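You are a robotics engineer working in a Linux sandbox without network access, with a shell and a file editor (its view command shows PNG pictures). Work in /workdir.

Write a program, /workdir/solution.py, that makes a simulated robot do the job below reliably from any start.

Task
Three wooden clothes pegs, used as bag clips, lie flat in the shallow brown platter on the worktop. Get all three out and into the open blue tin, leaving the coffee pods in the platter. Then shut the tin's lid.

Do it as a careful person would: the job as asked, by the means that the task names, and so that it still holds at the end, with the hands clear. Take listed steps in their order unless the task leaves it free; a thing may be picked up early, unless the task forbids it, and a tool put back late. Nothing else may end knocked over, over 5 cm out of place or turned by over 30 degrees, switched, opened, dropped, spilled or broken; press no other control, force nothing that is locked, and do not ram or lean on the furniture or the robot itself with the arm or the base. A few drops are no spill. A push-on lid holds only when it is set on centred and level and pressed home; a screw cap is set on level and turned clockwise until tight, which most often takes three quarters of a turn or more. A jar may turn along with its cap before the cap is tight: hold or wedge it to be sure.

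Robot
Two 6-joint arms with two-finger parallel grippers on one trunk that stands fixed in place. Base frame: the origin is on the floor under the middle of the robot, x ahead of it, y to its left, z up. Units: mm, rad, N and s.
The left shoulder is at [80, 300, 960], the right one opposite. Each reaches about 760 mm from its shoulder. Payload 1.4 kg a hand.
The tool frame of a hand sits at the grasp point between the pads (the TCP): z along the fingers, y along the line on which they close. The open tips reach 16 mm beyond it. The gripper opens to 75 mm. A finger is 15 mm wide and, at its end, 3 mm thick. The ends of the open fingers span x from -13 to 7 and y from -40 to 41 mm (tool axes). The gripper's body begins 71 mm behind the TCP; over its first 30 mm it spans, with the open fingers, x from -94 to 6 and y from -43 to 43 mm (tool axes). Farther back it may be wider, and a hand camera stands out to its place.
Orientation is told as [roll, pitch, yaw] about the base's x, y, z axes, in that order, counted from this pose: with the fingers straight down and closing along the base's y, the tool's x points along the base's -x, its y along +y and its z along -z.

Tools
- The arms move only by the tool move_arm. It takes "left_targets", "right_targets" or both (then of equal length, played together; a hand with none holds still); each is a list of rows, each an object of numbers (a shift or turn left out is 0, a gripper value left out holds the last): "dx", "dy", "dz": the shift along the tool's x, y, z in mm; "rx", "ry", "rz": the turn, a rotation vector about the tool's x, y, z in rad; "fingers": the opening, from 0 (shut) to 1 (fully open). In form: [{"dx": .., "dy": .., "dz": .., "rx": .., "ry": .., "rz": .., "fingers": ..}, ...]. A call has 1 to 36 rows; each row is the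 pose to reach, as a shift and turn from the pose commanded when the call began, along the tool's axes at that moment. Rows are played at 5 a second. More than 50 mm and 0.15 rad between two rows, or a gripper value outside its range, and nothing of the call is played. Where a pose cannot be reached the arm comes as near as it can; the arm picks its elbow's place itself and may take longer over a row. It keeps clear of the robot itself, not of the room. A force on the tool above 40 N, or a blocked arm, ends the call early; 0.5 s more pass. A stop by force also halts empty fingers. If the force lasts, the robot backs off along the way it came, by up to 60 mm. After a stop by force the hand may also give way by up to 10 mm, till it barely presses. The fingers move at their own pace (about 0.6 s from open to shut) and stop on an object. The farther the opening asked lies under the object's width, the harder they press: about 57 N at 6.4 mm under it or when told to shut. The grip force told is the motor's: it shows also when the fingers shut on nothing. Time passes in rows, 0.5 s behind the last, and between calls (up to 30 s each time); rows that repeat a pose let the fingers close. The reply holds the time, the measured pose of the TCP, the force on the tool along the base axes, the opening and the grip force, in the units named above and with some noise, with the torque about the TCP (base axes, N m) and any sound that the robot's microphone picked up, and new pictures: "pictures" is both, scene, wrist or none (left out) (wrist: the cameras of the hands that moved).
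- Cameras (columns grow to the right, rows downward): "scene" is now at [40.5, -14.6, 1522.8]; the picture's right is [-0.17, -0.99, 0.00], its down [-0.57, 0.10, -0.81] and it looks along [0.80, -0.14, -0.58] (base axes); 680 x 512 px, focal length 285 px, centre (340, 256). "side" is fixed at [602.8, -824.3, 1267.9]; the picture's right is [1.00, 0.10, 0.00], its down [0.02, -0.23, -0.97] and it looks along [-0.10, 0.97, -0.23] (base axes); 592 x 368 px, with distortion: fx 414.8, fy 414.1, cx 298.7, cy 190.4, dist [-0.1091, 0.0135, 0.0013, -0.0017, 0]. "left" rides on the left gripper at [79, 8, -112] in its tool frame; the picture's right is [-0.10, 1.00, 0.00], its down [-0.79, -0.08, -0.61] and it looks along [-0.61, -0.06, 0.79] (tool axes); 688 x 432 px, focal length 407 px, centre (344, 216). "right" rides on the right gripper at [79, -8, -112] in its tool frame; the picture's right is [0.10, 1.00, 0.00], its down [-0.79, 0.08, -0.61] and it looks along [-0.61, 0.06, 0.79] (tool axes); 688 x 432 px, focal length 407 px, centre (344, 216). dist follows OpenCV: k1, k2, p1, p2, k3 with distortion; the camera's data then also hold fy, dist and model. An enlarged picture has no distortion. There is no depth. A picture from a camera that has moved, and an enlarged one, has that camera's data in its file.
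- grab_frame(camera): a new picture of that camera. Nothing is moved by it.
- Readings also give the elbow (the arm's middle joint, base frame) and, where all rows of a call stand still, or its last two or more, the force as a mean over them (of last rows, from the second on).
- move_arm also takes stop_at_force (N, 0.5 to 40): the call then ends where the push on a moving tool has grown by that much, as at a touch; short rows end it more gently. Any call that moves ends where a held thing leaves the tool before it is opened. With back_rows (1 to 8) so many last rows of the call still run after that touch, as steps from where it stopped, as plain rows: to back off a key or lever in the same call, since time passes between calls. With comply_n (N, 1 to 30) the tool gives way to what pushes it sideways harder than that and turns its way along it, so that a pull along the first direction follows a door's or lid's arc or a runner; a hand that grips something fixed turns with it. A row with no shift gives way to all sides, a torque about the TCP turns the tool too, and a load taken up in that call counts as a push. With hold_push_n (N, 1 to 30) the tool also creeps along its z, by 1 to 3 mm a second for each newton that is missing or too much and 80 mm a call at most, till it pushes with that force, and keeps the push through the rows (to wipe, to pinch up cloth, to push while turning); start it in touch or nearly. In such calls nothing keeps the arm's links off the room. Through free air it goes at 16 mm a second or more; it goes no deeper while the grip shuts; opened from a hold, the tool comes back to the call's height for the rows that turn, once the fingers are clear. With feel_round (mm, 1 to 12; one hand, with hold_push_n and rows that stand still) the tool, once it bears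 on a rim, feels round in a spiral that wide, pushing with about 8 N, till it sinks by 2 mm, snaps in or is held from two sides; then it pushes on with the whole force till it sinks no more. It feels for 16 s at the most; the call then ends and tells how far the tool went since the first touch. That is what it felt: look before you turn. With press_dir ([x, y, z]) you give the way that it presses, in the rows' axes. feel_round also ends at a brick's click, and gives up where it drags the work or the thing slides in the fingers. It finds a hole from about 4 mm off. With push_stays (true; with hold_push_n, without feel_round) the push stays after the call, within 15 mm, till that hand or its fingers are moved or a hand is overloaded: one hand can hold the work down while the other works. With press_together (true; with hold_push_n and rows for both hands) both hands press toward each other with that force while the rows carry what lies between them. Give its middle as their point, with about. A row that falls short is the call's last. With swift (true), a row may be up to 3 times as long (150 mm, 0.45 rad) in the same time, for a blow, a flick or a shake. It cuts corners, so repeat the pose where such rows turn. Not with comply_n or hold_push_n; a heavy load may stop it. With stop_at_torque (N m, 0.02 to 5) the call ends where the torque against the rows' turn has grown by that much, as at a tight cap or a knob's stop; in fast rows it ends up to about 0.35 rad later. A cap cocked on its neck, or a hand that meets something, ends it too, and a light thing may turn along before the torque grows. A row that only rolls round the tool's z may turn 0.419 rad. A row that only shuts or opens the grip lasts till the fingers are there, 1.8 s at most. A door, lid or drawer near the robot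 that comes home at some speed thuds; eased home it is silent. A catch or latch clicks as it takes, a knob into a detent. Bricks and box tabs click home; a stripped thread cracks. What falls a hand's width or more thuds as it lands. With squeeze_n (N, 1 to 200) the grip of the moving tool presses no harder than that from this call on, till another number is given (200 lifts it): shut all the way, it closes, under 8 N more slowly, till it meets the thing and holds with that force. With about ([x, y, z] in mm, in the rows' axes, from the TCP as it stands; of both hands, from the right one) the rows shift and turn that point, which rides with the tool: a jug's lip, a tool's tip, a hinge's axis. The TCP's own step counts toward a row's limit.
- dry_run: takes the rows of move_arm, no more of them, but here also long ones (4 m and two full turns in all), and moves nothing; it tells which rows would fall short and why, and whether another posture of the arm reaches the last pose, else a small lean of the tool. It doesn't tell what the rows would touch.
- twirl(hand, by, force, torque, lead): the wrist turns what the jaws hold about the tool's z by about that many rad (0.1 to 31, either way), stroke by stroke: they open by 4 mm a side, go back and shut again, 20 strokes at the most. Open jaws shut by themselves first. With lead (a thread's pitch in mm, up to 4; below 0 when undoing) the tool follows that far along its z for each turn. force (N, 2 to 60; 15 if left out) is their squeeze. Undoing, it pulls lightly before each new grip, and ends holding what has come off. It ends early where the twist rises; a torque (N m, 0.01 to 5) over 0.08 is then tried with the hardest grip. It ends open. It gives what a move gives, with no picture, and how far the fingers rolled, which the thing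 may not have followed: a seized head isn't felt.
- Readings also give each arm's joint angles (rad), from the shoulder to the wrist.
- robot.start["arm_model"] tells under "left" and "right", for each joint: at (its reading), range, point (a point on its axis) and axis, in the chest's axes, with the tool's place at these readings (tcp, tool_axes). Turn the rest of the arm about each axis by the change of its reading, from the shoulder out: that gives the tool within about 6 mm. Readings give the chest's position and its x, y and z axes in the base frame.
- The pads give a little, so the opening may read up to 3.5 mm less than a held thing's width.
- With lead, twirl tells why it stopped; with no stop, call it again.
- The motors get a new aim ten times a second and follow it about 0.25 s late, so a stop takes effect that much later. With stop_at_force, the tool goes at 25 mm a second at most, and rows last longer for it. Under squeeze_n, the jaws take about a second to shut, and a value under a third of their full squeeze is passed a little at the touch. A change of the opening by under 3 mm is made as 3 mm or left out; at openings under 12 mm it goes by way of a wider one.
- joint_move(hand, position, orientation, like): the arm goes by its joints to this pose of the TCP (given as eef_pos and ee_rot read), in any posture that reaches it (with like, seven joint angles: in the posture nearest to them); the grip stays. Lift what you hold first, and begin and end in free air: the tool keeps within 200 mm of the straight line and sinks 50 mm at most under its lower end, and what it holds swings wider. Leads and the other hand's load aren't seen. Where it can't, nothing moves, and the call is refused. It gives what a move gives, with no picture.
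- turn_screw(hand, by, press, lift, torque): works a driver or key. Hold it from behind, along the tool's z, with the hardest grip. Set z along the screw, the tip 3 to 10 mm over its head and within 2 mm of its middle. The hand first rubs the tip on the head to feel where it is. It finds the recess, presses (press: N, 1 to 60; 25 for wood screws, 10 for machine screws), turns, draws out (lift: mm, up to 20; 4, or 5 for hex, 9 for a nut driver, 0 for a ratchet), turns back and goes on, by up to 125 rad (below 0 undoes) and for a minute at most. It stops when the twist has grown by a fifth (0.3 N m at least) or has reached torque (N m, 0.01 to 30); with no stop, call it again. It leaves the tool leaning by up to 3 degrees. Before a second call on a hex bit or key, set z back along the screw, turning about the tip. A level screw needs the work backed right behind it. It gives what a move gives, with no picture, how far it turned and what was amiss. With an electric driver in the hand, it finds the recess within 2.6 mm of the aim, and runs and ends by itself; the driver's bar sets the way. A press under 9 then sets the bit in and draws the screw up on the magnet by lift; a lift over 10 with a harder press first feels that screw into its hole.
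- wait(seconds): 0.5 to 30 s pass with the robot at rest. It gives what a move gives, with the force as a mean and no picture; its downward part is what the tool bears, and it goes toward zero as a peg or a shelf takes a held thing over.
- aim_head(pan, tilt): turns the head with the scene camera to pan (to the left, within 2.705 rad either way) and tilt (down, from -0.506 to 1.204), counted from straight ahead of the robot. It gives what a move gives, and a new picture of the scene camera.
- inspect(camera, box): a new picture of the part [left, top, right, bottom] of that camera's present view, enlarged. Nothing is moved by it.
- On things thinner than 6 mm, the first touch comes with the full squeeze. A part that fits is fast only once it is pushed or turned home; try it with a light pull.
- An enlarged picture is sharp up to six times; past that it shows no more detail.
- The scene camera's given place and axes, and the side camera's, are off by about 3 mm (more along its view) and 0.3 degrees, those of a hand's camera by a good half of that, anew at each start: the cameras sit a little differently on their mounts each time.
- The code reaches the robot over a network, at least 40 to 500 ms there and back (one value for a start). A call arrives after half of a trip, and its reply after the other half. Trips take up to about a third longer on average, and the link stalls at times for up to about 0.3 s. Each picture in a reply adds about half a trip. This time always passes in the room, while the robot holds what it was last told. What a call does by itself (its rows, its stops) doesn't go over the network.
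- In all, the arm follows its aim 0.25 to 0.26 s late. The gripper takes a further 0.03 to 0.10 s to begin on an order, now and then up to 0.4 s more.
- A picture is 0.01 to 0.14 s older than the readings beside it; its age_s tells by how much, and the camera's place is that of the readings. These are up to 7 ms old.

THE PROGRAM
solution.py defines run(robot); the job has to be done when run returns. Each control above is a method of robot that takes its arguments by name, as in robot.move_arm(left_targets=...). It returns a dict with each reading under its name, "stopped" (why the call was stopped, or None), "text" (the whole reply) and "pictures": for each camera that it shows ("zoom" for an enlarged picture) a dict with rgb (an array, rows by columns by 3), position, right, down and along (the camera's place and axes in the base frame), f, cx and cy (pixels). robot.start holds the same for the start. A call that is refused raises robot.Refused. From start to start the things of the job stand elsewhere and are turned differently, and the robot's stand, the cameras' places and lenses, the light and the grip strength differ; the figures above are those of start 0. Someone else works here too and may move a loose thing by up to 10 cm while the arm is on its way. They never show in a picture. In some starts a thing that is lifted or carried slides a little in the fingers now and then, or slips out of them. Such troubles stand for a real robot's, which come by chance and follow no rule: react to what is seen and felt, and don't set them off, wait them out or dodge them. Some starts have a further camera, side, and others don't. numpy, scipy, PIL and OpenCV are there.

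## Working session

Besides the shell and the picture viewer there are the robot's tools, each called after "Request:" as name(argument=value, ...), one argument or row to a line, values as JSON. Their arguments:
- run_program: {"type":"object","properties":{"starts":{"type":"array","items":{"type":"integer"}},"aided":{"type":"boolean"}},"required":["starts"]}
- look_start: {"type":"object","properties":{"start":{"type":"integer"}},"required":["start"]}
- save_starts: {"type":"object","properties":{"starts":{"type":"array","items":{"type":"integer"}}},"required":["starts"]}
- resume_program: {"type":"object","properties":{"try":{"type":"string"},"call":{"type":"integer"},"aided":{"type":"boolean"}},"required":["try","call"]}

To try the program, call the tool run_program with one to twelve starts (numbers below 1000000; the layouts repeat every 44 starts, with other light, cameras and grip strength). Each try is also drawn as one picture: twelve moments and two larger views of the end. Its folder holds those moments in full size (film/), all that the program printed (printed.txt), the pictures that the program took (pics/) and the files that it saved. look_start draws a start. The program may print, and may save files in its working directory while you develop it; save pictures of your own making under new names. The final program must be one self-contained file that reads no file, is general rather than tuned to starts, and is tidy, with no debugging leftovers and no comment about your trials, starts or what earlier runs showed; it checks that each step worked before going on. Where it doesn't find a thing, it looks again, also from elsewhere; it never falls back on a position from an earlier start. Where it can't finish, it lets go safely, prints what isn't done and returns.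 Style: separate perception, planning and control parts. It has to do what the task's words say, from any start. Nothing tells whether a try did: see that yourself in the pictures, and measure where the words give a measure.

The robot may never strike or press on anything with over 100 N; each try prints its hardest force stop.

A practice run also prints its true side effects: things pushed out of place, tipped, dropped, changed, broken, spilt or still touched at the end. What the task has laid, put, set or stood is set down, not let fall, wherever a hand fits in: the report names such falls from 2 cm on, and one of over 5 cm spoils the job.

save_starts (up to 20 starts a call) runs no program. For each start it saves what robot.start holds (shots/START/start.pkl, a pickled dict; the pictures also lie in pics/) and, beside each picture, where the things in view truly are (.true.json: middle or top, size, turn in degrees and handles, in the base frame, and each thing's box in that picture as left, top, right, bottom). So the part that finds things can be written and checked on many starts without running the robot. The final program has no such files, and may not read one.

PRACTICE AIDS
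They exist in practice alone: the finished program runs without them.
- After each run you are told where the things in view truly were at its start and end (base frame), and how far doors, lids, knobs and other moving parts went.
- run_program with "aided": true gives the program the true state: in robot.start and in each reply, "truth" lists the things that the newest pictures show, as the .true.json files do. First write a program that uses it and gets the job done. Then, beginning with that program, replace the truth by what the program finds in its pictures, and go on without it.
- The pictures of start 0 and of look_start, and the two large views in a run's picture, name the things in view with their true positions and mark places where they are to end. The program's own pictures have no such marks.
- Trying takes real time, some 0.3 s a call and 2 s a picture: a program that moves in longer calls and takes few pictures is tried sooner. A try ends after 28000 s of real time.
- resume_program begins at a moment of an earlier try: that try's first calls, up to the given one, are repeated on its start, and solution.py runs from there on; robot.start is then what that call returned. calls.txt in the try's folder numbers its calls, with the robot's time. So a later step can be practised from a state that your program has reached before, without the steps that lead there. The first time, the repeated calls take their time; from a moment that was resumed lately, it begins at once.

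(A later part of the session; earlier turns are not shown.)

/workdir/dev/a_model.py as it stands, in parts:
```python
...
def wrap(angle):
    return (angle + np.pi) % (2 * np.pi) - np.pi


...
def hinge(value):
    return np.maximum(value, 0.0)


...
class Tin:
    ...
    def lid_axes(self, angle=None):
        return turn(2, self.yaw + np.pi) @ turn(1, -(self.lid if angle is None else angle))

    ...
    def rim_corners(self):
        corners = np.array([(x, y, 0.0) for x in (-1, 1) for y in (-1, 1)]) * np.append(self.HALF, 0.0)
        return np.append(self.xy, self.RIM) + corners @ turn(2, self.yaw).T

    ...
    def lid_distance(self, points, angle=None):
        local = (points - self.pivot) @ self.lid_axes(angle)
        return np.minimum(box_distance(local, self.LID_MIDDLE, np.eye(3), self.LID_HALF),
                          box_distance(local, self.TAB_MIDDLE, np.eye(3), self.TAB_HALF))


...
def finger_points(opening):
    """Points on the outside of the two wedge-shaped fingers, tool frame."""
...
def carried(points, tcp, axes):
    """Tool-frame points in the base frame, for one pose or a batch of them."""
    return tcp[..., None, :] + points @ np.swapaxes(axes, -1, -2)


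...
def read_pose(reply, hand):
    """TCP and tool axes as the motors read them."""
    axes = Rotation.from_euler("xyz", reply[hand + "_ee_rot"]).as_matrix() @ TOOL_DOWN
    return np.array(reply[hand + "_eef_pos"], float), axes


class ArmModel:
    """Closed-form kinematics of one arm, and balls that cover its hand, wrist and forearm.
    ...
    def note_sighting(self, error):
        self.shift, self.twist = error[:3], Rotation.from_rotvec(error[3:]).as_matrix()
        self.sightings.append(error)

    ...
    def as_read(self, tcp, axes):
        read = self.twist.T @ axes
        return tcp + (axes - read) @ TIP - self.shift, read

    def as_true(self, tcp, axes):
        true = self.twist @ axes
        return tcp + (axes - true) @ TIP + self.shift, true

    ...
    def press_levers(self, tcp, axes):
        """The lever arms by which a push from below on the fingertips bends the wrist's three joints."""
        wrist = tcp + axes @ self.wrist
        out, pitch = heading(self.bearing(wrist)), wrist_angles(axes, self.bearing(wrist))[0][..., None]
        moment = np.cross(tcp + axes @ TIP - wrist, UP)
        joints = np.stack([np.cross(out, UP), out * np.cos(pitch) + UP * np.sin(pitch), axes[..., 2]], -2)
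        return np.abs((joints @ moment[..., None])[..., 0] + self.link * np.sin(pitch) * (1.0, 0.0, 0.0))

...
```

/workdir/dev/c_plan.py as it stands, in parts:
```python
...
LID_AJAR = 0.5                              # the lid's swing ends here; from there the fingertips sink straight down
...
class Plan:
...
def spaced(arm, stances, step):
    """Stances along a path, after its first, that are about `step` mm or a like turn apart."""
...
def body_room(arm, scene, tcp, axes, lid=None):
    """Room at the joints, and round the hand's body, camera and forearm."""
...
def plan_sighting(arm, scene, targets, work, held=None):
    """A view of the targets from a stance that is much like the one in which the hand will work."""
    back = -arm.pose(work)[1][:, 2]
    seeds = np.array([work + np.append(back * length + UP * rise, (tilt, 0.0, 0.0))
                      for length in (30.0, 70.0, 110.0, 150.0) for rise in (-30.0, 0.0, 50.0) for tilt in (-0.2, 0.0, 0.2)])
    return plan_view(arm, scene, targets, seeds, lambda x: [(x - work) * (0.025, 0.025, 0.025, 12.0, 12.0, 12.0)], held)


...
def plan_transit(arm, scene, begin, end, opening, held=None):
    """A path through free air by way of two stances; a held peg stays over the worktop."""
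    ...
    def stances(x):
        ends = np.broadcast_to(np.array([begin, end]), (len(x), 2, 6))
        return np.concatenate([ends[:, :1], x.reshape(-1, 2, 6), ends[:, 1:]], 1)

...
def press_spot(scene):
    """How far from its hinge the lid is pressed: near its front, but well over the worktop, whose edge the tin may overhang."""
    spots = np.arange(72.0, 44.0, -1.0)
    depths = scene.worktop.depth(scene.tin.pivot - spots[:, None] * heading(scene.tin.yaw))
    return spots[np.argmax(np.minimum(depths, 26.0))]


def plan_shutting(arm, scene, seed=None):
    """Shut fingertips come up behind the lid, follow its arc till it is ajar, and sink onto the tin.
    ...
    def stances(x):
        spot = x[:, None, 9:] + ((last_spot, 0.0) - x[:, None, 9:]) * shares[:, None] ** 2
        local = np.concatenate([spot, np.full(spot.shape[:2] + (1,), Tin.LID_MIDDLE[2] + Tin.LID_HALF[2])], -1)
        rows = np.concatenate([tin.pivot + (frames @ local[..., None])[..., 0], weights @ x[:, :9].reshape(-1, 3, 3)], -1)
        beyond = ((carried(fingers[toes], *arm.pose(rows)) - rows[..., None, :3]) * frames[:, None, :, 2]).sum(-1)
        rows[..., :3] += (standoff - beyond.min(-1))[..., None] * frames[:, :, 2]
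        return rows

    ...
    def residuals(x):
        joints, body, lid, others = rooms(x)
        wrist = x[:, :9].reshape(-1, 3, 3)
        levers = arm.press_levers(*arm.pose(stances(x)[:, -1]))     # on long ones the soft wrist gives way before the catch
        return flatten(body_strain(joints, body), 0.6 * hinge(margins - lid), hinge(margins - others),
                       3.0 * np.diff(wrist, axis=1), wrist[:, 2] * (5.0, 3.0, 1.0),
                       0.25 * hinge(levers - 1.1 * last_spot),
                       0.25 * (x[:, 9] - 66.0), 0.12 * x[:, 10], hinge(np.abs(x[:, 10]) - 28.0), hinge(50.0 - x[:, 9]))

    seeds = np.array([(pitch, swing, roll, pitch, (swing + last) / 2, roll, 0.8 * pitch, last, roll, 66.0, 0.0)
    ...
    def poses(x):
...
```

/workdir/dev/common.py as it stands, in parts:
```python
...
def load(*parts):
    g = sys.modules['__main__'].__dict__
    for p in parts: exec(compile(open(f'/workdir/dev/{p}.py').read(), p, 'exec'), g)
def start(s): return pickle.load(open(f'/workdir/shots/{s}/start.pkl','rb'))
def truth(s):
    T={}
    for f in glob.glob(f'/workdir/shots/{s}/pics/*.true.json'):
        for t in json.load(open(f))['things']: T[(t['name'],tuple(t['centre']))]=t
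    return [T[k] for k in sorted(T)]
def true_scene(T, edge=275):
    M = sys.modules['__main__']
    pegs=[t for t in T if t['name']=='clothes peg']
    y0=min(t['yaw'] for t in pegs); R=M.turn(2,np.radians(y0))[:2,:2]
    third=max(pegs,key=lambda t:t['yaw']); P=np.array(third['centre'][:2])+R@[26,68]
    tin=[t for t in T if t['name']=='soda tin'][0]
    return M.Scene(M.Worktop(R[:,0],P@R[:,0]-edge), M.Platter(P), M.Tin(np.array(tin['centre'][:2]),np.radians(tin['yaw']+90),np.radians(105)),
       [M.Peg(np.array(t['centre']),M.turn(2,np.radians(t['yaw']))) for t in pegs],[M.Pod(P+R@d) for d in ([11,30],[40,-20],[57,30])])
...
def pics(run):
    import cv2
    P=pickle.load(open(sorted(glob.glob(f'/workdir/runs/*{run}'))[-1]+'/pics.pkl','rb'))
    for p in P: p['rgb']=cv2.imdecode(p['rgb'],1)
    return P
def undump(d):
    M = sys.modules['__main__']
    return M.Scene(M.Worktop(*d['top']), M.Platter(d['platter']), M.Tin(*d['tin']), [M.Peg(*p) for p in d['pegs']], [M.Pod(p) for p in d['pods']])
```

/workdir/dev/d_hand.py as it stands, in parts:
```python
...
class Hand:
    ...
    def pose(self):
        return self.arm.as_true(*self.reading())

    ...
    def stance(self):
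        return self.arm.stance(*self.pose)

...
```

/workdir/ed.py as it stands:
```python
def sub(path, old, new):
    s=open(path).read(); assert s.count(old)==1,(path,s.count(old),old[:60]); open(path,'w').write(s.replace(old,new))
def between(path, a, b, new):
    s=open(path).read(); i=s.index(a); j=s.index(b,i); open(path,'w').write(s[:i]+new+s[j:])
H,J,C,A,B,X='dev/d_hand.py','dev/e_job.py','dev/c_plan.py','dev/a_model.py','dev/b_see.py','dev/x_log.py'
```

```bash
cd /workdir && cat > solution.py <<'E'
def run(robot):
    r = robot.inspect(camera="scene", box=[150, 150, 390, 330])
    print([(t['name'], t['centre'], t.get('yaw'), t.get('angle')) for t in r['truth'] if 'soda' in t['name']])
    r = robot.grab_frame(camera="left")
E
```

```text
(no output)
```

Request:
resume_program(
  try="029_start123",
  call=276,
  aided=true,
)

```text
start 123: the program ran to its end; ended at 279 s after 2 calls; force stops 0; side effects: soda tin lid is still touched; picture: runs/031_start123/film.png
truly, at the start (base frame, mm): clothes peg middle [605.0, -5.0, 891.0], turned 0.0 degrees; soda tin middle [435.0, 154.0, 937.0], turned -90.0 degrees; clothes peg middle [602.0, -45.0, 891.0], turned 0.0 degrees; clothes peg middle [634.0, -98.0, 891.0], turned 8.0 degrees; soda tin lid middle [496.0, 153.0, 1040.0], turned to 105.0 degrees (shut 0.0, open 105.0); coffee maker switch middle [646.0, 360.0, 898.0], turned to -10.0 degrees (shut -10.0, open 10.0); baking cupboard door middle [425.0, 312.0, 494.0], turned to 0.0 degrees (shut 0.0, open 105.0); sink left door middle [425.0, -378.0, 494.0], turned to 0.0 degrees (shut 0.0, open 105.0); cutlery drawer middle [600.0, -38.0, 728.0], slid to 0.0 (shut 0.0, open 368.0); coffee jug middle [701.0, 412.0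, 1010.0], turned 150.0 degrees; platter middle [660.0, -30.0, 899.0], turned 0.0 degrees
truly, at the end (base frame, mm): clothes peg middle [431.0, 135.0, 899.0], turned 111.0 degrees; soda tin middle [414.0, 125.0, 937.0], turned -66.0 degrees; clothes peg middle [431.0, 125.0, 889.0], turned 102.0 degrees; clothes peg middle [397.0, 110.0, 890.0], turned 123.0 degrees; soda tin lid middle [423.0, 129.0, 1027.0], turned to 37.1 degrees (shut 0.0, open 105.0); coffee pod middle [668.0, -2.0, 897.0], turned -2.0 degrees; coffee maker switch middle [646.0, 360.0, 898.0], turned to -10.0 degrees (shut -10.0, open 10.0); platter middle [656.0, -32.0, 899.0], turned -2.0 degrees; pod machine lid middle [777.0, 200.0, 1123.0], turned to -0.0 degrees (shut 0.0, open 100.0); coffee pod middle [714.0, -4.0, 897.0], turned -2.0 degrees; coffee pod middle [696.0, -53.0, 897.0], turned -2.0 degrees; coffee jug middle [701.0, 412.0, 1010.0], turned 150.0 degrees; cutlery drawer middle [600.0, -38.0, 728.0], slid to 0.0 (shut 0.0, open 368.0)
truly, parts that move: soda tin lid turns from 0 (shut) to 105 (open) degrees: 105 at the start, 37.1 to 105 on the way, 37.1 at the end; coffee maker switch turns from -10 (shut) to 10 (open) degrees: -10 at the start, -10 to -10 on the way, -10 at the end; baking cupboard door turns from 0 (shut) to 105 (open) degrees: 0 at the start, 0 to 0 on the way, 0 at the end; sink left door turns from 0 (shut) to 105 (open) degrees: 0 at the start, 0 to 0 on the way, 0 at the end; cutlery drawer slides from 0 (shut) to 368 (open) mm: 0 at the start, 0 to 0 on the way, 0 at the end; pod machine lid turns from 0 (shut) to 100 (open) degrees: -0 at the start, -0 to -0 on the way, -0 at the end; kettle lid turns from 0 (shut) to 82 (open) degrees: -0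 at the start, -0 to -0 on the way, -0 at the end; pod coffee machine cup key slides from 0 (shut) to 3 (open) mm: -0 at the start, -0 to -0 on the way, -0 at the end
[('soda tin', [414.0, 125.0, 937.0], -66.0, None), ('soda tin lid', [423.0, 129.0, 1027.0], None, None)]
```

Request:
save_starts(
  starts=[123],
)

```text
shots/123: start.pkl, pics/000_scene.true.json, pics/000_right.true.json, pics/000_left.true.json, pics/000_side.true.json
```

```bash
cd /workdir && cat > t20.py <<'E'
import sys; sys.path.insert(0,'dev')
from common import *
load('a_model','b_see','c_plan')
P=pics('029_start123'); p=P[80]; sc=undump(p['scene']); arm=ArmModel(start(123),'left')
E=p['scene']['err']['left']
for e in E[:-1]: arm.note_sighting(e)
plan=plan_shutting(arm,sc); arm.note_sighting(E[-1]); plan=plan_shutting(arm,sc,plan.choice)
print(plan.cost,plan.choice); print(plan.stances); print('now',arm.stance(*arm.as_true(*read_pose(p['reply'],'left'))))
*arc,_,low=plan.stances; poised=np.array([*low[:2],*arc[-1][2:]])
rows=spaced(arm,np.vstack([plan.stances[0],*arc,poised]),6.0); poses=list(zip(*arm.as_read(*arm.pose(rows))))
told=arm.as_read(*arm.pose(plan.stances[0])); calls=[]
for i in range(0,len(poses),3):
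    ch=poses[i:i+3]; tcp,ax=told
    calls.append([dict(zip(("dx","dy","dz","rx","ry","rz"),map(float,(*((q-tcp)@ax),*Rotation.from_matrix(ax.T@a).as_rotvec())))) for q,a in ch]); told=ch[-1]
print(len(poses))
open('solution.py','w').write(f'''CALLS={calls}
def run(robot):
    for rows in CALLS:
        m = robot.move_arm(left_targets=rows)
        r = robot.inspect(camera="scene", box=[190, 130, 350, 290])
        print(m['left_eef_pos'], [(t['centre'], t.get('yaw')) for t in r['truth'] if 'soda' in t['name']])
''')
E
python3 t20.py
```

```text
40.42376480606238 [  0.65  -0.87   1.52   0.42  -0.54   1.28   0.34  -0.33   1.18  85.47 -13.84]
[[ 552.37  166.69 1065.9     0.65   -0.87    1.52]
 [ 527.26  167.03 1072.63    0.65   -0.87    1.52]
 [ 506.37  166.92 1080.18    0.58   -0.76    1.44]
 [ 483.2   166.08 1081.21    0.5    -0.65    1.36]
 [ 461.48  164.44 1075.57    0.42   -0.54    1.28]
 [ 445.9   161.96 1066.23    0.4    -0.47    1.25]
 [ 434.47  158.65 1054.1     0.37   -0.4     1.22]
 [ 426.91  154.52 1039.66    0.34   -0.33    1.18]
 [ 417.79  154.64 1024.28    0.34   -0.33    1.18]
 [ 412.82  154.71 1006.87    0.34   -0.33    1.18]]
now [ 551.49  170.32 1069.74    0.65   -0.86    1.52]
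31
```

Request:
resume_program(
  try="029_start123",
  call=275,
  aided=true,
)

```text
start 123: the program ran to its end; ended at 286 s after 22 calls; force stops 0; side effects: soda tin lid is still touched; picture: runs/033_start123/film.png
truly, at the start (base frame, mm): clothes peg middle [605.0, -5.0, 891.0], turned 0.0 degrees; soda tin middle [435.0, 154.0, 937.0], turned -90.0 degrees; clothes peg middle [602.0, -45.0, 891.0], turned 0.0 degrees; clothes peg middle [634.0, -98.0, 891.0], turned 8.0 degrees; soda tin lid middle [496.0, 153.0, 1040.0], turned to 105.0 degrees (shut 0.0, open 105.0); coffee maker switch middle [646.0, 360.0, 898.0], turned to -10.0 degrees (shut -10.0, open 10.0); baking cupboard door middle [425.0, 312.0, 494.0], turned to 0.0 degrees (shut 0.0, open 105.0); sink left door middle [425.0, -378.0, 494.0], turned to 0.0 degrees (shut 0.0, open 105.0); cutlery drawer middle [600.0, -38.0, 728.0], slid to 0.0 (shut 0.0, open 368.0); coffee jug middle [701.0, 412.0, 1010.0], turned 150.0 degrees; platter middle [660.0, -30.0, 899.0], turned 0.0 degrees
truly, at the end (base frame, mm): clothes peg middle [431.0, 135.0, 899.0], turned 109.0 degrees; soda tin middle [413.0, 126.0, 937.0], turned -68.0 degrees; clothes peg middle [430.0, 125.0, 889.0], turned 99.0 degrees; clothes peg middle [396.0, 111.0, 890.0], turned 120.0 degrees; soda tin lid middle [422.0, 129.0, 1025.0], turned to 34.2 degrees (shut 0.0, open 105.0); coffee pod middle [668.0, -2.0, 897.0], turned -2.0 degrees; coffee maker switch middle [646.0, 360.0, 898.0], turned to -10.0 degrees (shut -10.0, open 10.0); platter middle [656.0, -32.0, 899.0], turned -2.0 degrees; pod machine lid middle [777.0, 200.0, 1123.0], turned to -0.0 degrees (shut 0.0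, open 100.0); coffee pod middle [714.0, -4.0, 897.0], turned -2.0 degrees; coffee pod middle [696.0, -53.0, 897.0], turned -2.0 degrees; coffee jug middle [701.0, 412.0, 1010.0], turned 150.0 degrees; cutlery drawer middle [600.0, -38.0, 728.0], slid to 0.0 (shut 0.0, open 368.0)
truly, parts that move: soda tin lid turns from 0 (shut) to 105 (open) degrees: 105 at the start, 34.2 to 105 on the way, 34.2 at the end; coffee maker switch turns from -10 (shut) to 10 (open) degrees: -10 at the start, -10 to -10 on the way, -10 at the end; baking cupboard door turns from 0 (shut) to 105 (open) degrees: 0 at the start, 0 to 0 on the way, 0 at the end; sink left door turns from 0 (shut) to 105 (open) degrees: 0 at the start, 0 to 0 on the way, 0 at the end; cutlery drawer slides from 0 (shut) to 368 (open) mm: 0 at the start, 0 to 0 on the way, 0 at the end; pod machine lid turns from 0 (shut) to 100 (open) degrees: -0 at the start, -0 to -0 on the way, -0 at the end; kettle lid turns from 0 (shut) to 82 (open) degrees: -0 at the start, -0 to -0 on the way, -0 at the end; pod coffee machine cup key slides from 0 (shut) to 3 (open) mm: -0 at the start, -0 to -0 on the way, -0 at the end
[533.5, 182.9, 1066.3] [([432.0, 154.0, 937.0], -91.0), ([493.0, 153.0, 1040.0], None)]
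[519.4, 180.2, 1073.9] [([432.0, 154.0, 937.0], -91.0), ([493.0, 153.0, 1040.0], None)]
[508.8, 180.1, 1079.0] [([432.0, 154.0, 937.0], -91.0), ([490.0, 153.0, 1041.0], None)]
[498.0, 180.1, 1082.6] [([432.0, 153.0, 937.0], -91.0), ([485.0, 152.0, 1042.0], None)]
[484.7, 178.6, 1084.4] [([431.0, 152.0, 938.0], -90.0), ([478.0, 150.0, 1043.0], None)]
[471.5, 176.0, 1085.2] [([425.0, 144.0, 938.0], -85.0), ([469.0, 147.0, 1043.0], None)]
[458.8, 173.7, 1086.0] [([418.0, 134.0, 938.0], -76.0), ([460.0, 144.0, 1043.0], None)]
[446.3, 170.5, 1085.4] [([413.0, 126.0, 937.0], -68.0), ([452.0, 141.0, 1042.0], None)]
[429.0, 164.8, 1056.4] [([414.0, 126.0, 937.0], -68.0), ([436.0, 135.0, 1038.0], None)]
[416.2, 162.4, 1044.6] [([414.0, 126.0, 937.0], -68.0), ([424.0, 130.0, 1028.0], None)]
[410.2, 161.4, 1044.5] [([413.0, 126.0, 937.0], -68.0), ([422.0, 129.0, 1025.0], None)]
```

```bash
cd /workdir && ls runs/033_start123/pics | head -30; python3 - <<'E'
import cv2,glob,numpy as np
F=sorted(glob.glob('/workdir/runs/033_start123/pics/*zoom*.png'))[:9]
ims=[cv2.resize(cv2.imread(f),(420,420)) for f in F[1:9]]
cv2.imwrite('/workdir/pics/m.png',np.vstack([np.hstack(ims[:4]),np.hstack(ims[4:])]))
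E
```

```text
308_zoom.json
308_zoom.png
310_zoom.json
310_zoom.png
312_zoom.json
312_zoom.png
314_zoom.json
314_zoom.png
316_zoom.json
316_zoom.png
319_zoom.json
319_zoom.png
321_zoom.json
321_zoom.png
323_zoom.json
323_zoom.png
325_zoom.json
325_zoom.png
327_zoom.json
327_zoom.png
329_zoom.json
329_zoom.png
331_zoom.json
331_zoom.png
```

View /workdir/pics/m.png

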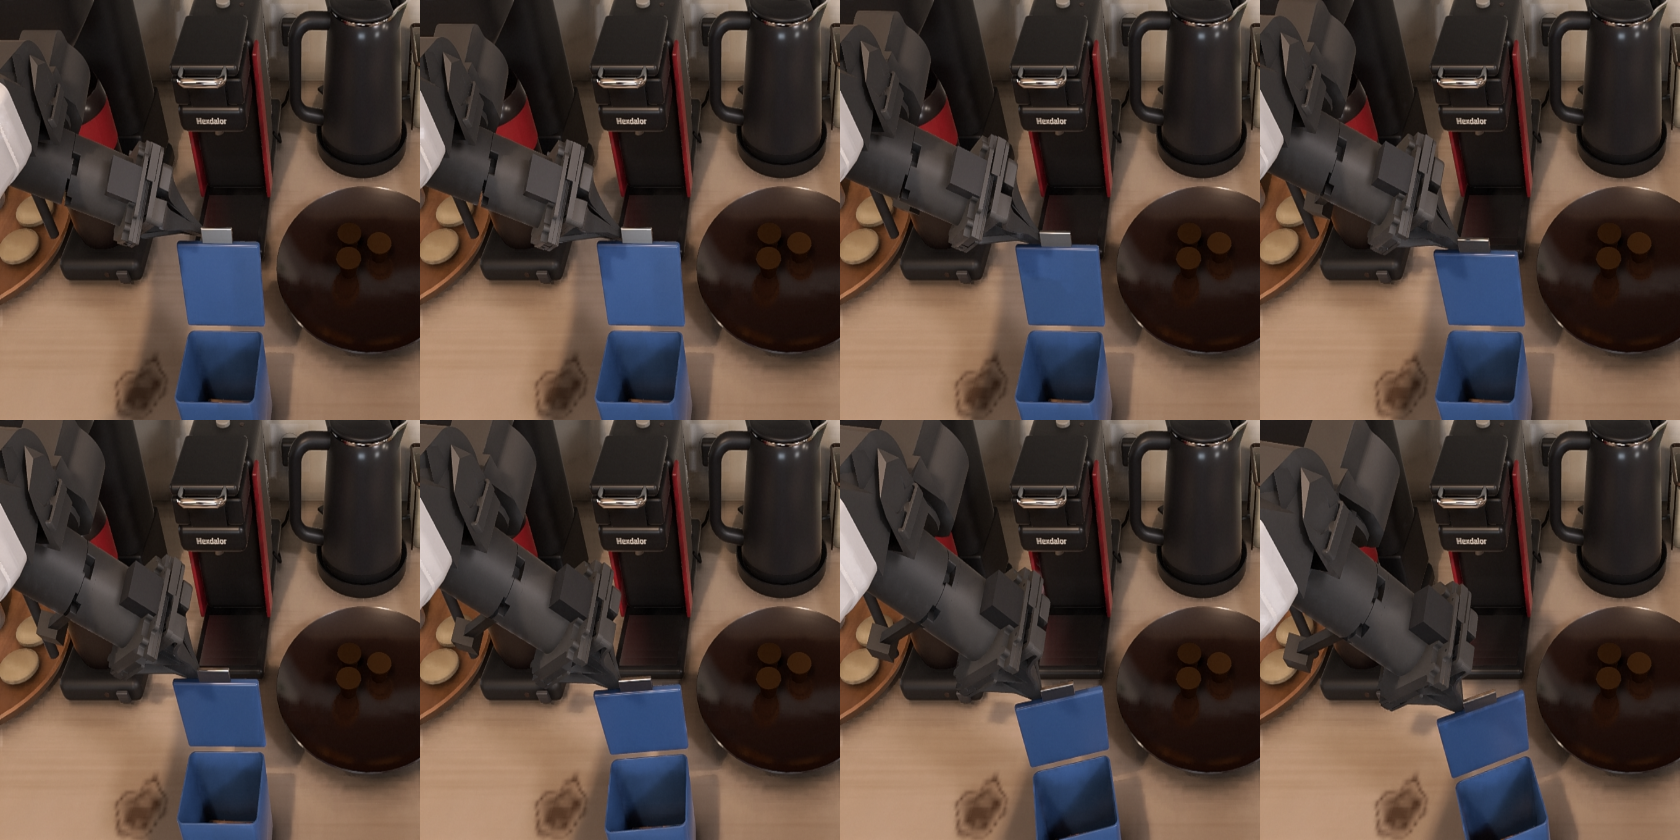

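```bash
cd /workdir && cat t_lid.py
```

```text
import os; os.environ['OMP_NUM_THREADS']='1'; os.environ['OPENBLAS_NUM_THREADS']='1'
import sys; sys.path.insert(0,'dev')
from common import *
load('a_model','c_plan')
for s in (list(map(int,sys.argv[1:])) or range(44)):
    st=start(s); sc=true_scene(truth(s)); t0=time.time()
    P=[(plan_shutting(A,sc),A) for A in (ArmModel(st,h) for h in ('left','right'))]
    p,A=min(P,key=lambda p:(not p[0].sound,p[0].cost)); g=plan_sighting(A,sc,sc.tin.rim_corners(),p.stances[-1]); t=plan_transit(A,sc,g.stances[0],p.stances[0],0)
    lev=A.press_levers(*A.pose(p.stances[-1])); sp=press_spot(sc)
    if lev.max()>1.25*sp or not (p.sound and t.sound): print(s,sc.tin.xy,round(np.degrees(wrap(sc.tin.yaw))),A.hand[0],p.sound,[round(q[0].cost) for q in P],sp,lev.round(),p.stances[0,3:],p.stances[-1,3:],g.sound,t.sound)
```

```bash
cd /workdir && cat > t_lid.py <<'E'
import os; os.environ['OMP_NUM_THREADS']='1'; os.environ['OPENBLAS_NUM_THREADS']='1'
import sys; sys.path.insert(0,'dev')
from common import *
load('a_model','c_plan')
np.set_printoptions(precision=1)
for s in range(int(sys.argv[1]),44,2):
    st=start(s); sc=true_scene(truth(s)); t0=time.time()
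    P=[(plan_shutting(A,sc),A) for A in (ArmModel(st,h) for h in ('left','right'))]
    p,A=min(P,key=lambda p:(not p[0].sound,p[0].cost)); g=plan_sighting(A,sc,sc.tin.rim_corners(),p.stances[-1]); t=plan_transit(A,sc,g.stances[0],p.stances[0],0)
    lev=A.press_levers(*A.pose(p.stances[-1])); sp=press_spot(sc)
    tcp,ax=A.pose(p.stances[1]); into=np.degrees(np.arcsin(-ax[:,2]@sc.tin.lid_axes()[:,2]))
    print(f'{s:2d}',sc.tin.xy,f'{np.degrees(wrap(sc.tin.yaw)):4.0f}',A.hand[0],'' if p.sound and g.sound and t.sound else ('UNSOUND',p.sound,g.sound,t.sound),f'cost {p.cost:3.0f} spot',p.choice[9:].round(),sp,f'into {into:.0f} lever {lev.max():.0f}',p.stances[0,3:],p.stances[-1,3:])
E
(python3 t_lid.py 0 > /tmp/l0 & python3 t_lid.py 1 > /tmp/l1; wait); sort -n /tmp/l0 /tmp/l1
```

```text
 0 [545. -63.]    0 r  cost  63 spot [86. 22.] 72.0 into -41 lever 90 [0.9 0.4 2. ] [0.4 0.2 1.7]
 1 [437.  30.]  -52 r  cost   7 spot [67. -0.] 72.0 into 11 lever 77 [0.6 0.5 1.8] [0.3 0.2 1.8]
 2 [385. 235.]  127 l  cost   3 spot [66.  0.] 72.0 into 26 lever 49 [ 0.6 -0.4 -0.7] [ 0.2 -0.1 -0.6]
 3 [467. 142.]   42 l  cost   6 spot [66.  0.] 72.0 into 9 lever 79 [ 0.6 -0.8 -1.2] [ 0.3 -0.2 -1.2]
 4 [425.  73.]  -43 r  cost  32 spot [66.  0.] 64.0 into 29 lever 85 [0.9 0.8 0.6] [0.6 0.3 0.6]
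 5 [ 429. -113.] -130 r  cost   4 spot [66. -0.] 72.0 into 24 lever 63 [0.6 0.4 1.2] [0.3 0.1 1.2]
 6 [422. 102.]  -81 l  cost   9 spot [66. -0.] 72.0 into 12 lever 79 [0.9 1.  1.2] [0.3 0.3 0.7]
 7 [427. 126.]  -77 l  cost   9 spot [66. -0.] 72.0 into 12 lever 79 [0.9 1.  1.1] [0.3 0.3 0.7]
 8 [591.  23.]  161 l  cost 165 spot [66.  0.] 72.0 into 52 lever 121 [1.2 0.4 1.2] [1.  0.6 1.2]
 9 [457.  84.]   90 l  cost   5 spot [66. -0.] 72.0 into 24 lever 52 [ 0.6 -0.5 -0.6] [ 0.4 -0.2 -0.6]
10 [433. 262.]   93 l  cost   4 spot [66.  0.] 72.0 into 28 lever 53 [ 0.6 -0.7 -0. ] [ 0.3 -0.3 -0. ]
11 [419. 227.]  165 l  cost  10 spot [71.  0.] 72.0 into 12 lever 32 [ 0.5  0.4 -0.9] [ 0.2  0.2 -0.8]
12 [459. 224.]   86 l  cost   5 spot [66.  0.] 72.0 into 12 lever 47 [ 0.5 -0.5 -1.3] [ 0.2  0.1 -1.2]
13 [629.  82.]  -43 l  cost 307 spot [104.  29.] 69.0 into -76 lever 114 [ 1.1 -0.1  1.9] [0.9 0.5 1.3]
14 [499. 178.]  176 l  cost   6 spot [66. -0.] 72.0 into 25 lever 67 [0.7 0.3 1.4] [ 0.3 -0.   1.2]
15 [455. 190.]   99 l  cost   5 spot [66. -0.] 72.0 into 17 lever 50 [ 0.5 -0.4 -1.3] [ 0.3  0.1 -1.2]
16 [532. -82.]   99 r  cost  14 spot [66. -0.] 72.0 into 18 lever 85 [ 0.9 -0.8 -1.2] [ 0.5 -0.3 -1.1]
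17 [539. 110.]  122 l  cost  18 spot [66.  0.] 72.0 into 48 lever 87 [ 0.9 -0.8 -0.6] [ 0.6 -0.4 -0.6]
18 [440. 205.] -163 l  cost   4 spot [66. -0.] 72.0 into 23 lever 63 [0.6 0.4 1.2] [0.2 0.1 1.2]
19 [436. 158.]  -49 l  cost  27 spot [75. 18.] 72.0 into -10 lever 80 [ 0.6  0.9 -1.3] [ 0.4  0.6 -1.2]
20 [426. 102.]  -61 l  cost  26 spot [76.  6.] 72.0 into -6 lever 79 [ 0.6  0.9 -1.4] [ 0.3  0.6 -1.2]
21 [429. 164.]  129 l  cost   4 spot [66.  0.] 72.0 into 23 lever 63 [ 0.6 -0.4 -1.2] [ 0.2 -0.1 -1.2]
22 [575.  40.] -162 l  cost 124 spot [66.  0.] 72.0 into 47 lever 108 [1.2 0.4 1.2] [0.8 0.5 1.2]
23 [478. 200.] -146 l  cost   4 spot [66. -0.] 72.0 into 25 lever 52 [0.6 0.4 0.6] [0.3 0.2 0.6]
24 [422.  72.]  107 l  cost   4 spot [66.  0.] 72.0 into 23 lever 63 [ 0.6 -0.4 -1.2] [ 0.3 -0.1 -1.2]
25 [451. 208.]   -7 l  cost  50 spot [89. -9.] 72.0 into -41 lever 40 [ 0.6 -0.5  0.7] [ 0.3 -0.3  0.6]
26 [439. 173.]  150 l  cost   5 spot [66.  1.] 72.0 into 25 lever 43 [ 0.7 -0.3 -1.4] [ 0.3  0.  -1.1]
27 [ 587. -156.]  -36 r  cost 154 spot [69. 17.] 59.0 into 9 lever 100 [ 1.2  1.  -0.1] [0.8 0.6 0. ]
28 [458. -10.] -125 l  cost   8 spot [67. -0.] 72.0 into 12 lever 79 [0.6 0.5 1.8] [0.4 0.2 1.8]
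29 [447. 230.]  104 l  cost   4 spot [66. -0.] 72.0 into 17 lever 44 [ 0.5 -0.4 -1.3] [ 0.2  0.1 -1.2]
30 [424.  36.]   89 l  cost   5 spot [66. -0.] 72.0 into 24 lever 52 [ 0.6 -0.4 -0.6] [ 0.4 -0.2 -0.6]
31 [416. 133.]   -3 l  cost  41 spot [86. -8.] 50.0 into -30 lever 50 [ 0.6 -0.5  0.6] [ 0.4 -0.3  0.6]
32 [438. 172.]   15 l  cost  25 spot [75. -6.] 72.0 into -5 lever 79 [ 0.6 -0.9  1.4] [ 0.4 -0.6  1.2]
33 [396. 164.]   97 l  cost   3 spot [66.  0.] 72.0 into 17 lever 70 [ 0.3 -0.5 -1.2] [ 0.2 -0.2 -1.2]
34 [393. 146.]   -3 l  cost  41 spot [ 86. -13.] 72.0 into -14 lever 78 [ 0.6 -0.9  1.4] [ 0.4 -0.3  1.2]
35 [435. 154.]    0 l  cost  39 spot [87. -8.] 69.0 into -32 lever 42 [ 0.6 -0.5  0.7] [ 0.3 -0.4  0.6]
36 [ 598. -141.]  124 r  cost  79 spot [66.  0.] 72.0 into 47 lever 104 [ 1.2 -0.8 -0. ] [ 0.9 -0.7 -0. ]
37 [483. 206.]   24 l  cost  25 spot [75. -5.] 72.0 into -5 lever 79 [ 0.6 -0.9  1.3] [ 0.3 -0.6  1.2]
38 [490. 163.]   39 l  cost   9 spot [67. -2.] 72.0 into 9 lever 78 [ 0.9 -0.9 -1.3] [ 0.3 -0.2 -1.1]
39 [529. 152.]  156 l  cost  10 spot [66.  2.] 72.0 into 30 lever 80 [ 0.8 -0.3 -1.4] [ 0.4 -0.2 -1.2]
40 [461. 197.]  162 l  cost  11 spot [71.  1.] 72.0 into 12 lever 48 [ 0.5  0.3 -0.9] [ 0.3  0.2 -0.8]
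41 [439. 181.]   -8 l  cost  48 spot [ 89. -10.] 72.0 into -40 lever 73 [ 0.6 -0.4  0.7] [ 0.4 -0.2  0.6]
42 [475. 225.]  -89 l  cost   5 spot [66. -0.] 72.0 into 20 lever 77 [0.6 0.8 0.6] [0.3 0.3 0.6]
43 [426. 251.]   46 l  cost   6 spot [66.  0.] 66.0 into 9 lever 73 [ 0.6 -0.9 -1.1] [ 0.2 -0.2 -1.1]
```

```bash
cd /workdir && cp dev/c_plan.py /tmp/c_plan_old.py && python3 - <<'E'
from ed import *
sub(C,"""        spot = x[:, None, 9:] + ((last_spot, 0.0) - x[:, None, 9:]) * shares[:, None] ** 2
""","""        spot = np.where(angles[:, None] < LID_AJAR, (last_spot, 0.0), x[:, None, 9:])
""")
sub(C,"""0.25 * (x[:, 9] - 66.0), 0.12 * x[:, 10], hinge(np.abs(x[:, 10]) - 28.0), hinge(50.0 - x[:, 9]))""",
"""0.25 * (x[:, 9] - 66.0), 0.12 * x[:, 10], hinge(np.abs(x[:, 10]) - 28.0),
                       2.0 * hinge(np.abs(x[:, 9] - 62.0) - 12.0))      # tips that ride on the lid's edge drag the tin along""")
E
(python3 t_lid.py 0 > /tmp/l0 & python3 t_lid.py 1 > /tmp/l1; wait); sort -n /tmp/l0 /tmp/l1 | grep -E '^ ?(0|4|8|13|19|20|25|27|31|32|34|35|37|41) '
```

```text
 0 [545. -63.]    0 r  cost  52 spot [74. 28.] 72.0 into -22 lever 87 [ 1.1  0.8 -0.8] [ 0.6  0.6 -0.6]
 4 [425.  73.]  -43 r  cost  33 spot [66.  0.] 64.0 into 29 lever 84 [0.9 0.8 0.6] [0.6 0.4 0.6]
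 8 [591.  23.]  161 l  cost 132 spot [66.  0.] 72.0 into 52 lever 110 [1.2 0.4 1.2] [1.  0.7 1.1]
13 [629.  82.]  -43 r  cost 414 spot [75. 29.] 69.0 into 12 lever 140 [ 1.2  0.6 -1.1] [ 1.5 -0.7 -1.9]
19 [436. 158.]  -49 l  cost  31 spot [74. 15.] 72.0 into -9 lever 74 [ 0.6  0.9 -1.3] [ 0.3  0.4 -1.8]
20 [426. 102.]  -61 l  cost  21 spot [74. 12.] 72.0 into -7 lever 80 [ 0.6  0.9 -1.3] [ 0.4  0.6 -1.2]
25 [451. 208.]   -7 r  cost 187 spot [74. 24.] 72.0 into -11 lever 123 [ 1.2  0.5 -0.5] [ 1.2  1.  -0.6]
27 [ 587. -156.]  -36 r  cost 135 spot [74.  8.] 59.0 into 4 lever 95 [ 1.1  0.9 -0.6] [0.7 0.4 0.7]
31 [416. 133.]   -3 l  cost  53 spot [ 75. -22.] 50.0 into -14 lever 55 [ 0.6 -0.9  1.3] [ 0.3 -0.4  1.2]
32 [438. 172.]   15 l  cost  29 spot [74. -6.] 72.0 into -4 lever 79 [ 0.6 -0.9  1.3] [ 0.4 -0.6  1.2]
34 [393. 146.]   -3 l  cost  41 spot [ 75. -23.] 72.0 into -14 lever 74 [ 0.5 -0.9  1.4] [ 0.4 -0.3  1.2]
35 [435. 154.]    0 l  cost  50 spot [ 75. -22.] 69.0 into -15 lever 74 [ 0.6 -0.9  1.4] [ 0.4 -0.3  1.2]
37 [483. 206.]   24 l  cost  30 spot [74. -8.] 72.0 into -5 lever 79 [ 0.6 -0.9  1.3] [ 0.4 -0.4  1.2]
41 [439. 181.]   -8 r  cost 182 spot [75. 16.] 72.0 into -2 lever 108 [1.3 0.7 1.3] [0.9 0.6 1.2]
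```

```bash
cd /workdir && cat > t21.py <<'E'
import sys; sys.path.insert(0,'dev')
from common import *
load('a_model','c_plan')
np.set_printoptions(precision=2)
for s in map(int,sys.argv[1:]):
    st=start(s); sc=true_scene(truth(s)); A=ArmModel(st,'left'); print(A.low,A.high)
    p=plan_shutting(A,sc); print(s,p.sound,p.cost,p.choice)
    tcp,ax=A.pose(p.stances); angles=np.append(LID_AJAR + hinge(sc.tin.lid - LID_AJAR) * (1.0 - np.array([0.0, *np.linspace(0.0, 1.0, 7)])), (LID_AJAR / 2, 0.0))
    j,b=body_room(A,sc,tcp,ax,angles); print(j[:4].round(), b.min(1).round(), b.argmin(1), sc.tin.lid_distance(carried(finger_points(0),tcp,ax),angles).min(1).round())
E
python3 t21.py 25 41 35
```

```text
[-1.54  0.03 -1.54 -1.54 -2.06] [2.06 3.05 1.54 1.54 2.06]
25 False 242.07913949361816 [ 0.58 -0.24  0.64  0.55 -0.39  0.6   0.44 -0.39  0.59 77.23 -7.14]
[[213.  95.  40. 190. 207.  12.]
 [235. 126.  50. 190. 207.  26.]
 [241. 131.  45. 181. 206.  29.]
 [250. 142.  44. 172. 204.  35.]] [45. 54. 54. 54. 54. 54. 54. 54. 54. 54.] [ 9 15 15 15 15 15 15 15 15 15] [-1. -2. -1. -2. -1. -0. -0. -0. -0.  0.]
[-1.54  0.03 -1.54 -1.54 -2.06] [2.06 3.05 1.54 1.54 2.06]
41 False 253.1711293344661 [ 0.58 -0.4   0.62  0.57 -0.3   0.6   0.46 -0.16  0.6  77.1  -3.21]
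[[212.  95.  36. 161. 201.  12.]
 [233. 125.  45. 161. 200.  25.]
 [244. 137.  47. 167. 202.  32.]
 [257. 153.  51. 173. 205.  42.]] [45. 54. 54. 54. 54. 54. 54. 54. 54. 54.] [ 9 15 15 15 15 15 15 15 15 15] [-0. -1. -0. -2. -2. -0. -0. -0. -0.  0.]
[-1.54  0.03 -1.54 -1.54 -2.06] [2.06 3.05 1.54 1.54 2.06]
35 True 49.71845094503901 [  0.59  -0.89   1.39   0.46  -0.52   1.35   0.37  -0.34   1.18  74.66 -21.74]
[[205. 107.  12.  80.  38.  17.]
 [223. 133.  16.  79.  34.  30.]
 [241. 147.  25. 100.  53.  38.]
 [256. 159.  29. 121.  68.  47.]] [43. 54. 54. 54. 54. 54. 54. 54. 54. 54.] [22 15 15 15 15 15 15 15 15 15] [ 9. -0.  0. -1. -1. -0. -0. -0. -0.  0.]
```

```bash
cd /workdir && cat > t22.py <<'E'
import os; os.environ['OMP_NUM_THREADS']='1'; os.environ['OPENBLAS_NUM_THREADS']='1'
import sys; sys.path.insert(0,'dev')
from common import *
load('a_model','c_plan')
np.set_printoptions(precision=1)
for s in map(int,sys.argv[1:]):
    st=start(s); sc=true_scene(truth(s)); out=[]
    for h in('left','right'):
      A=ArmModel(st,h); sg=-1 if h=='left' else 1
      for pitch in(0.7,1.3):
        for swing in(sg*1.3,):
          for roll in np.linspace(-1.8,1.8,5):
            a=np.array([pitch,swing,roll]); b=np.array([0.4,0.3*swing,roll])
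            p=plan_shutting(A,sc,np.array([*a,*(a+b)/2,*b,66,0])); tcp,ax=A.pose(p.stances[1]); into=np.degrees(np.arcsin(-ax[:,2]@sc.tin.lid_axes()[:,2]))
            out.append((round(p.cost),h[0],p.sound,round(into),p.choice))
    print(s,sc.tin.xy)
    for o in sorted(out,key=lambda o:o[0])[:3]: print('  ',*o)
E
(python3 t22.py 25 41 35 > /tmp/l0 & python3 t22.py 0 13 31 > /tmp/l1; wait); cat /tmp/l0 /tmp/l1
```

```text
25 [451. 208.]
   87 l True -28 [  0.5  -0.8  -1.9   0.5  -0.8  -1.6   0.3  -0.2  -1.7  76.  -16.6]
   95 l False -21 [  1.2  -1.2   0.7   0.8  -1.    0.    0.4  -0.4   0.   74.7 -29.3]
   126 l False -27 [  1.1  -1.1  -2.    0.6  -0.9  -1.8   0.3  -0.2  -1.8  75.  -32. ]
41 [439. 181.]
   82 l True -19 [  1.2  -1.2   0.7   0.7  -1.   -0.    0.4  -0.4   0.   74.3 -29.3]
   101 l False -34 [  0.5  -0.5  -1.6   0.6  -0.9  -1.6   0.3  -0.2  -1.8  75.8 -17.5]
   116 l False -25 [  0.9  -1.   -2.    0.6  -1.   -1.8   0.3  -0.2  -1.8  74.8 -31.9]
35 [435. 154.]
   60 l True -13 [  1.3  -1.1  -0.9   0.7  -1.   -1.    0.2  -0.3  -0.8  61.6 -29.6]
   65 l True -14 [  0.9  -1.    0.2   0.5  -0.6  -0.    0.4  -0.4  -0.   74.  -29.3]
   71 l True -15 [  1.1  -1.1  -1.9   0.7  -1.   -1.8   0.4  -0.1  -1.8  73.6 -30.2]
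0 [545. -63.]
   79 r True -5 [ 1.6  1.1  0.6  1.   0.9  0.9  0.6  0.3  0.9 60.8 31.7]
   82 r True -4 [ 1.5  1.2 -0.2  1.   0.8 -0.   0.7  0.5 -0.  62.8 32.4]
   110 r True -13 [ 1.3  1.   2.3  0.8  0.9  1.9  0.4  0.2  1.8 57.9 33.6]
13 [629.  82.]
   534 r True 43 [ 1.7  1.1 -1.3  1.5  1.  -0.8  1.4  0.9 -0.2 66.  23.5]
   534 r True 36 [ 1.8  1.  -0.3  1.5  0.9 -0.2  1.4  0.8 -0.1 66.  25. ]
   535 r True 36 [ 1.7  1.  -0.4  1.5  0.9 -0.2  1.4  0.8 -0.1 65.9 24.9]
31 [416. 133.]
   62 l True -14 [  0.8  -1.    0.2   0.5  -0.7  -0.1   0.4  -0.3   0.   73.9 -29.3]
   67 l True -14 [  1.2  -1.1  -0.8   0.8  -1.   -1.    0.3  -0.1  -0.8  54.8 -29.8]
   69 l True -10 [  0.9  -1.1  -2.2   0.6  -0.9  -1.9   0.2  -0.   -1.7  74.5 -29.4]
```

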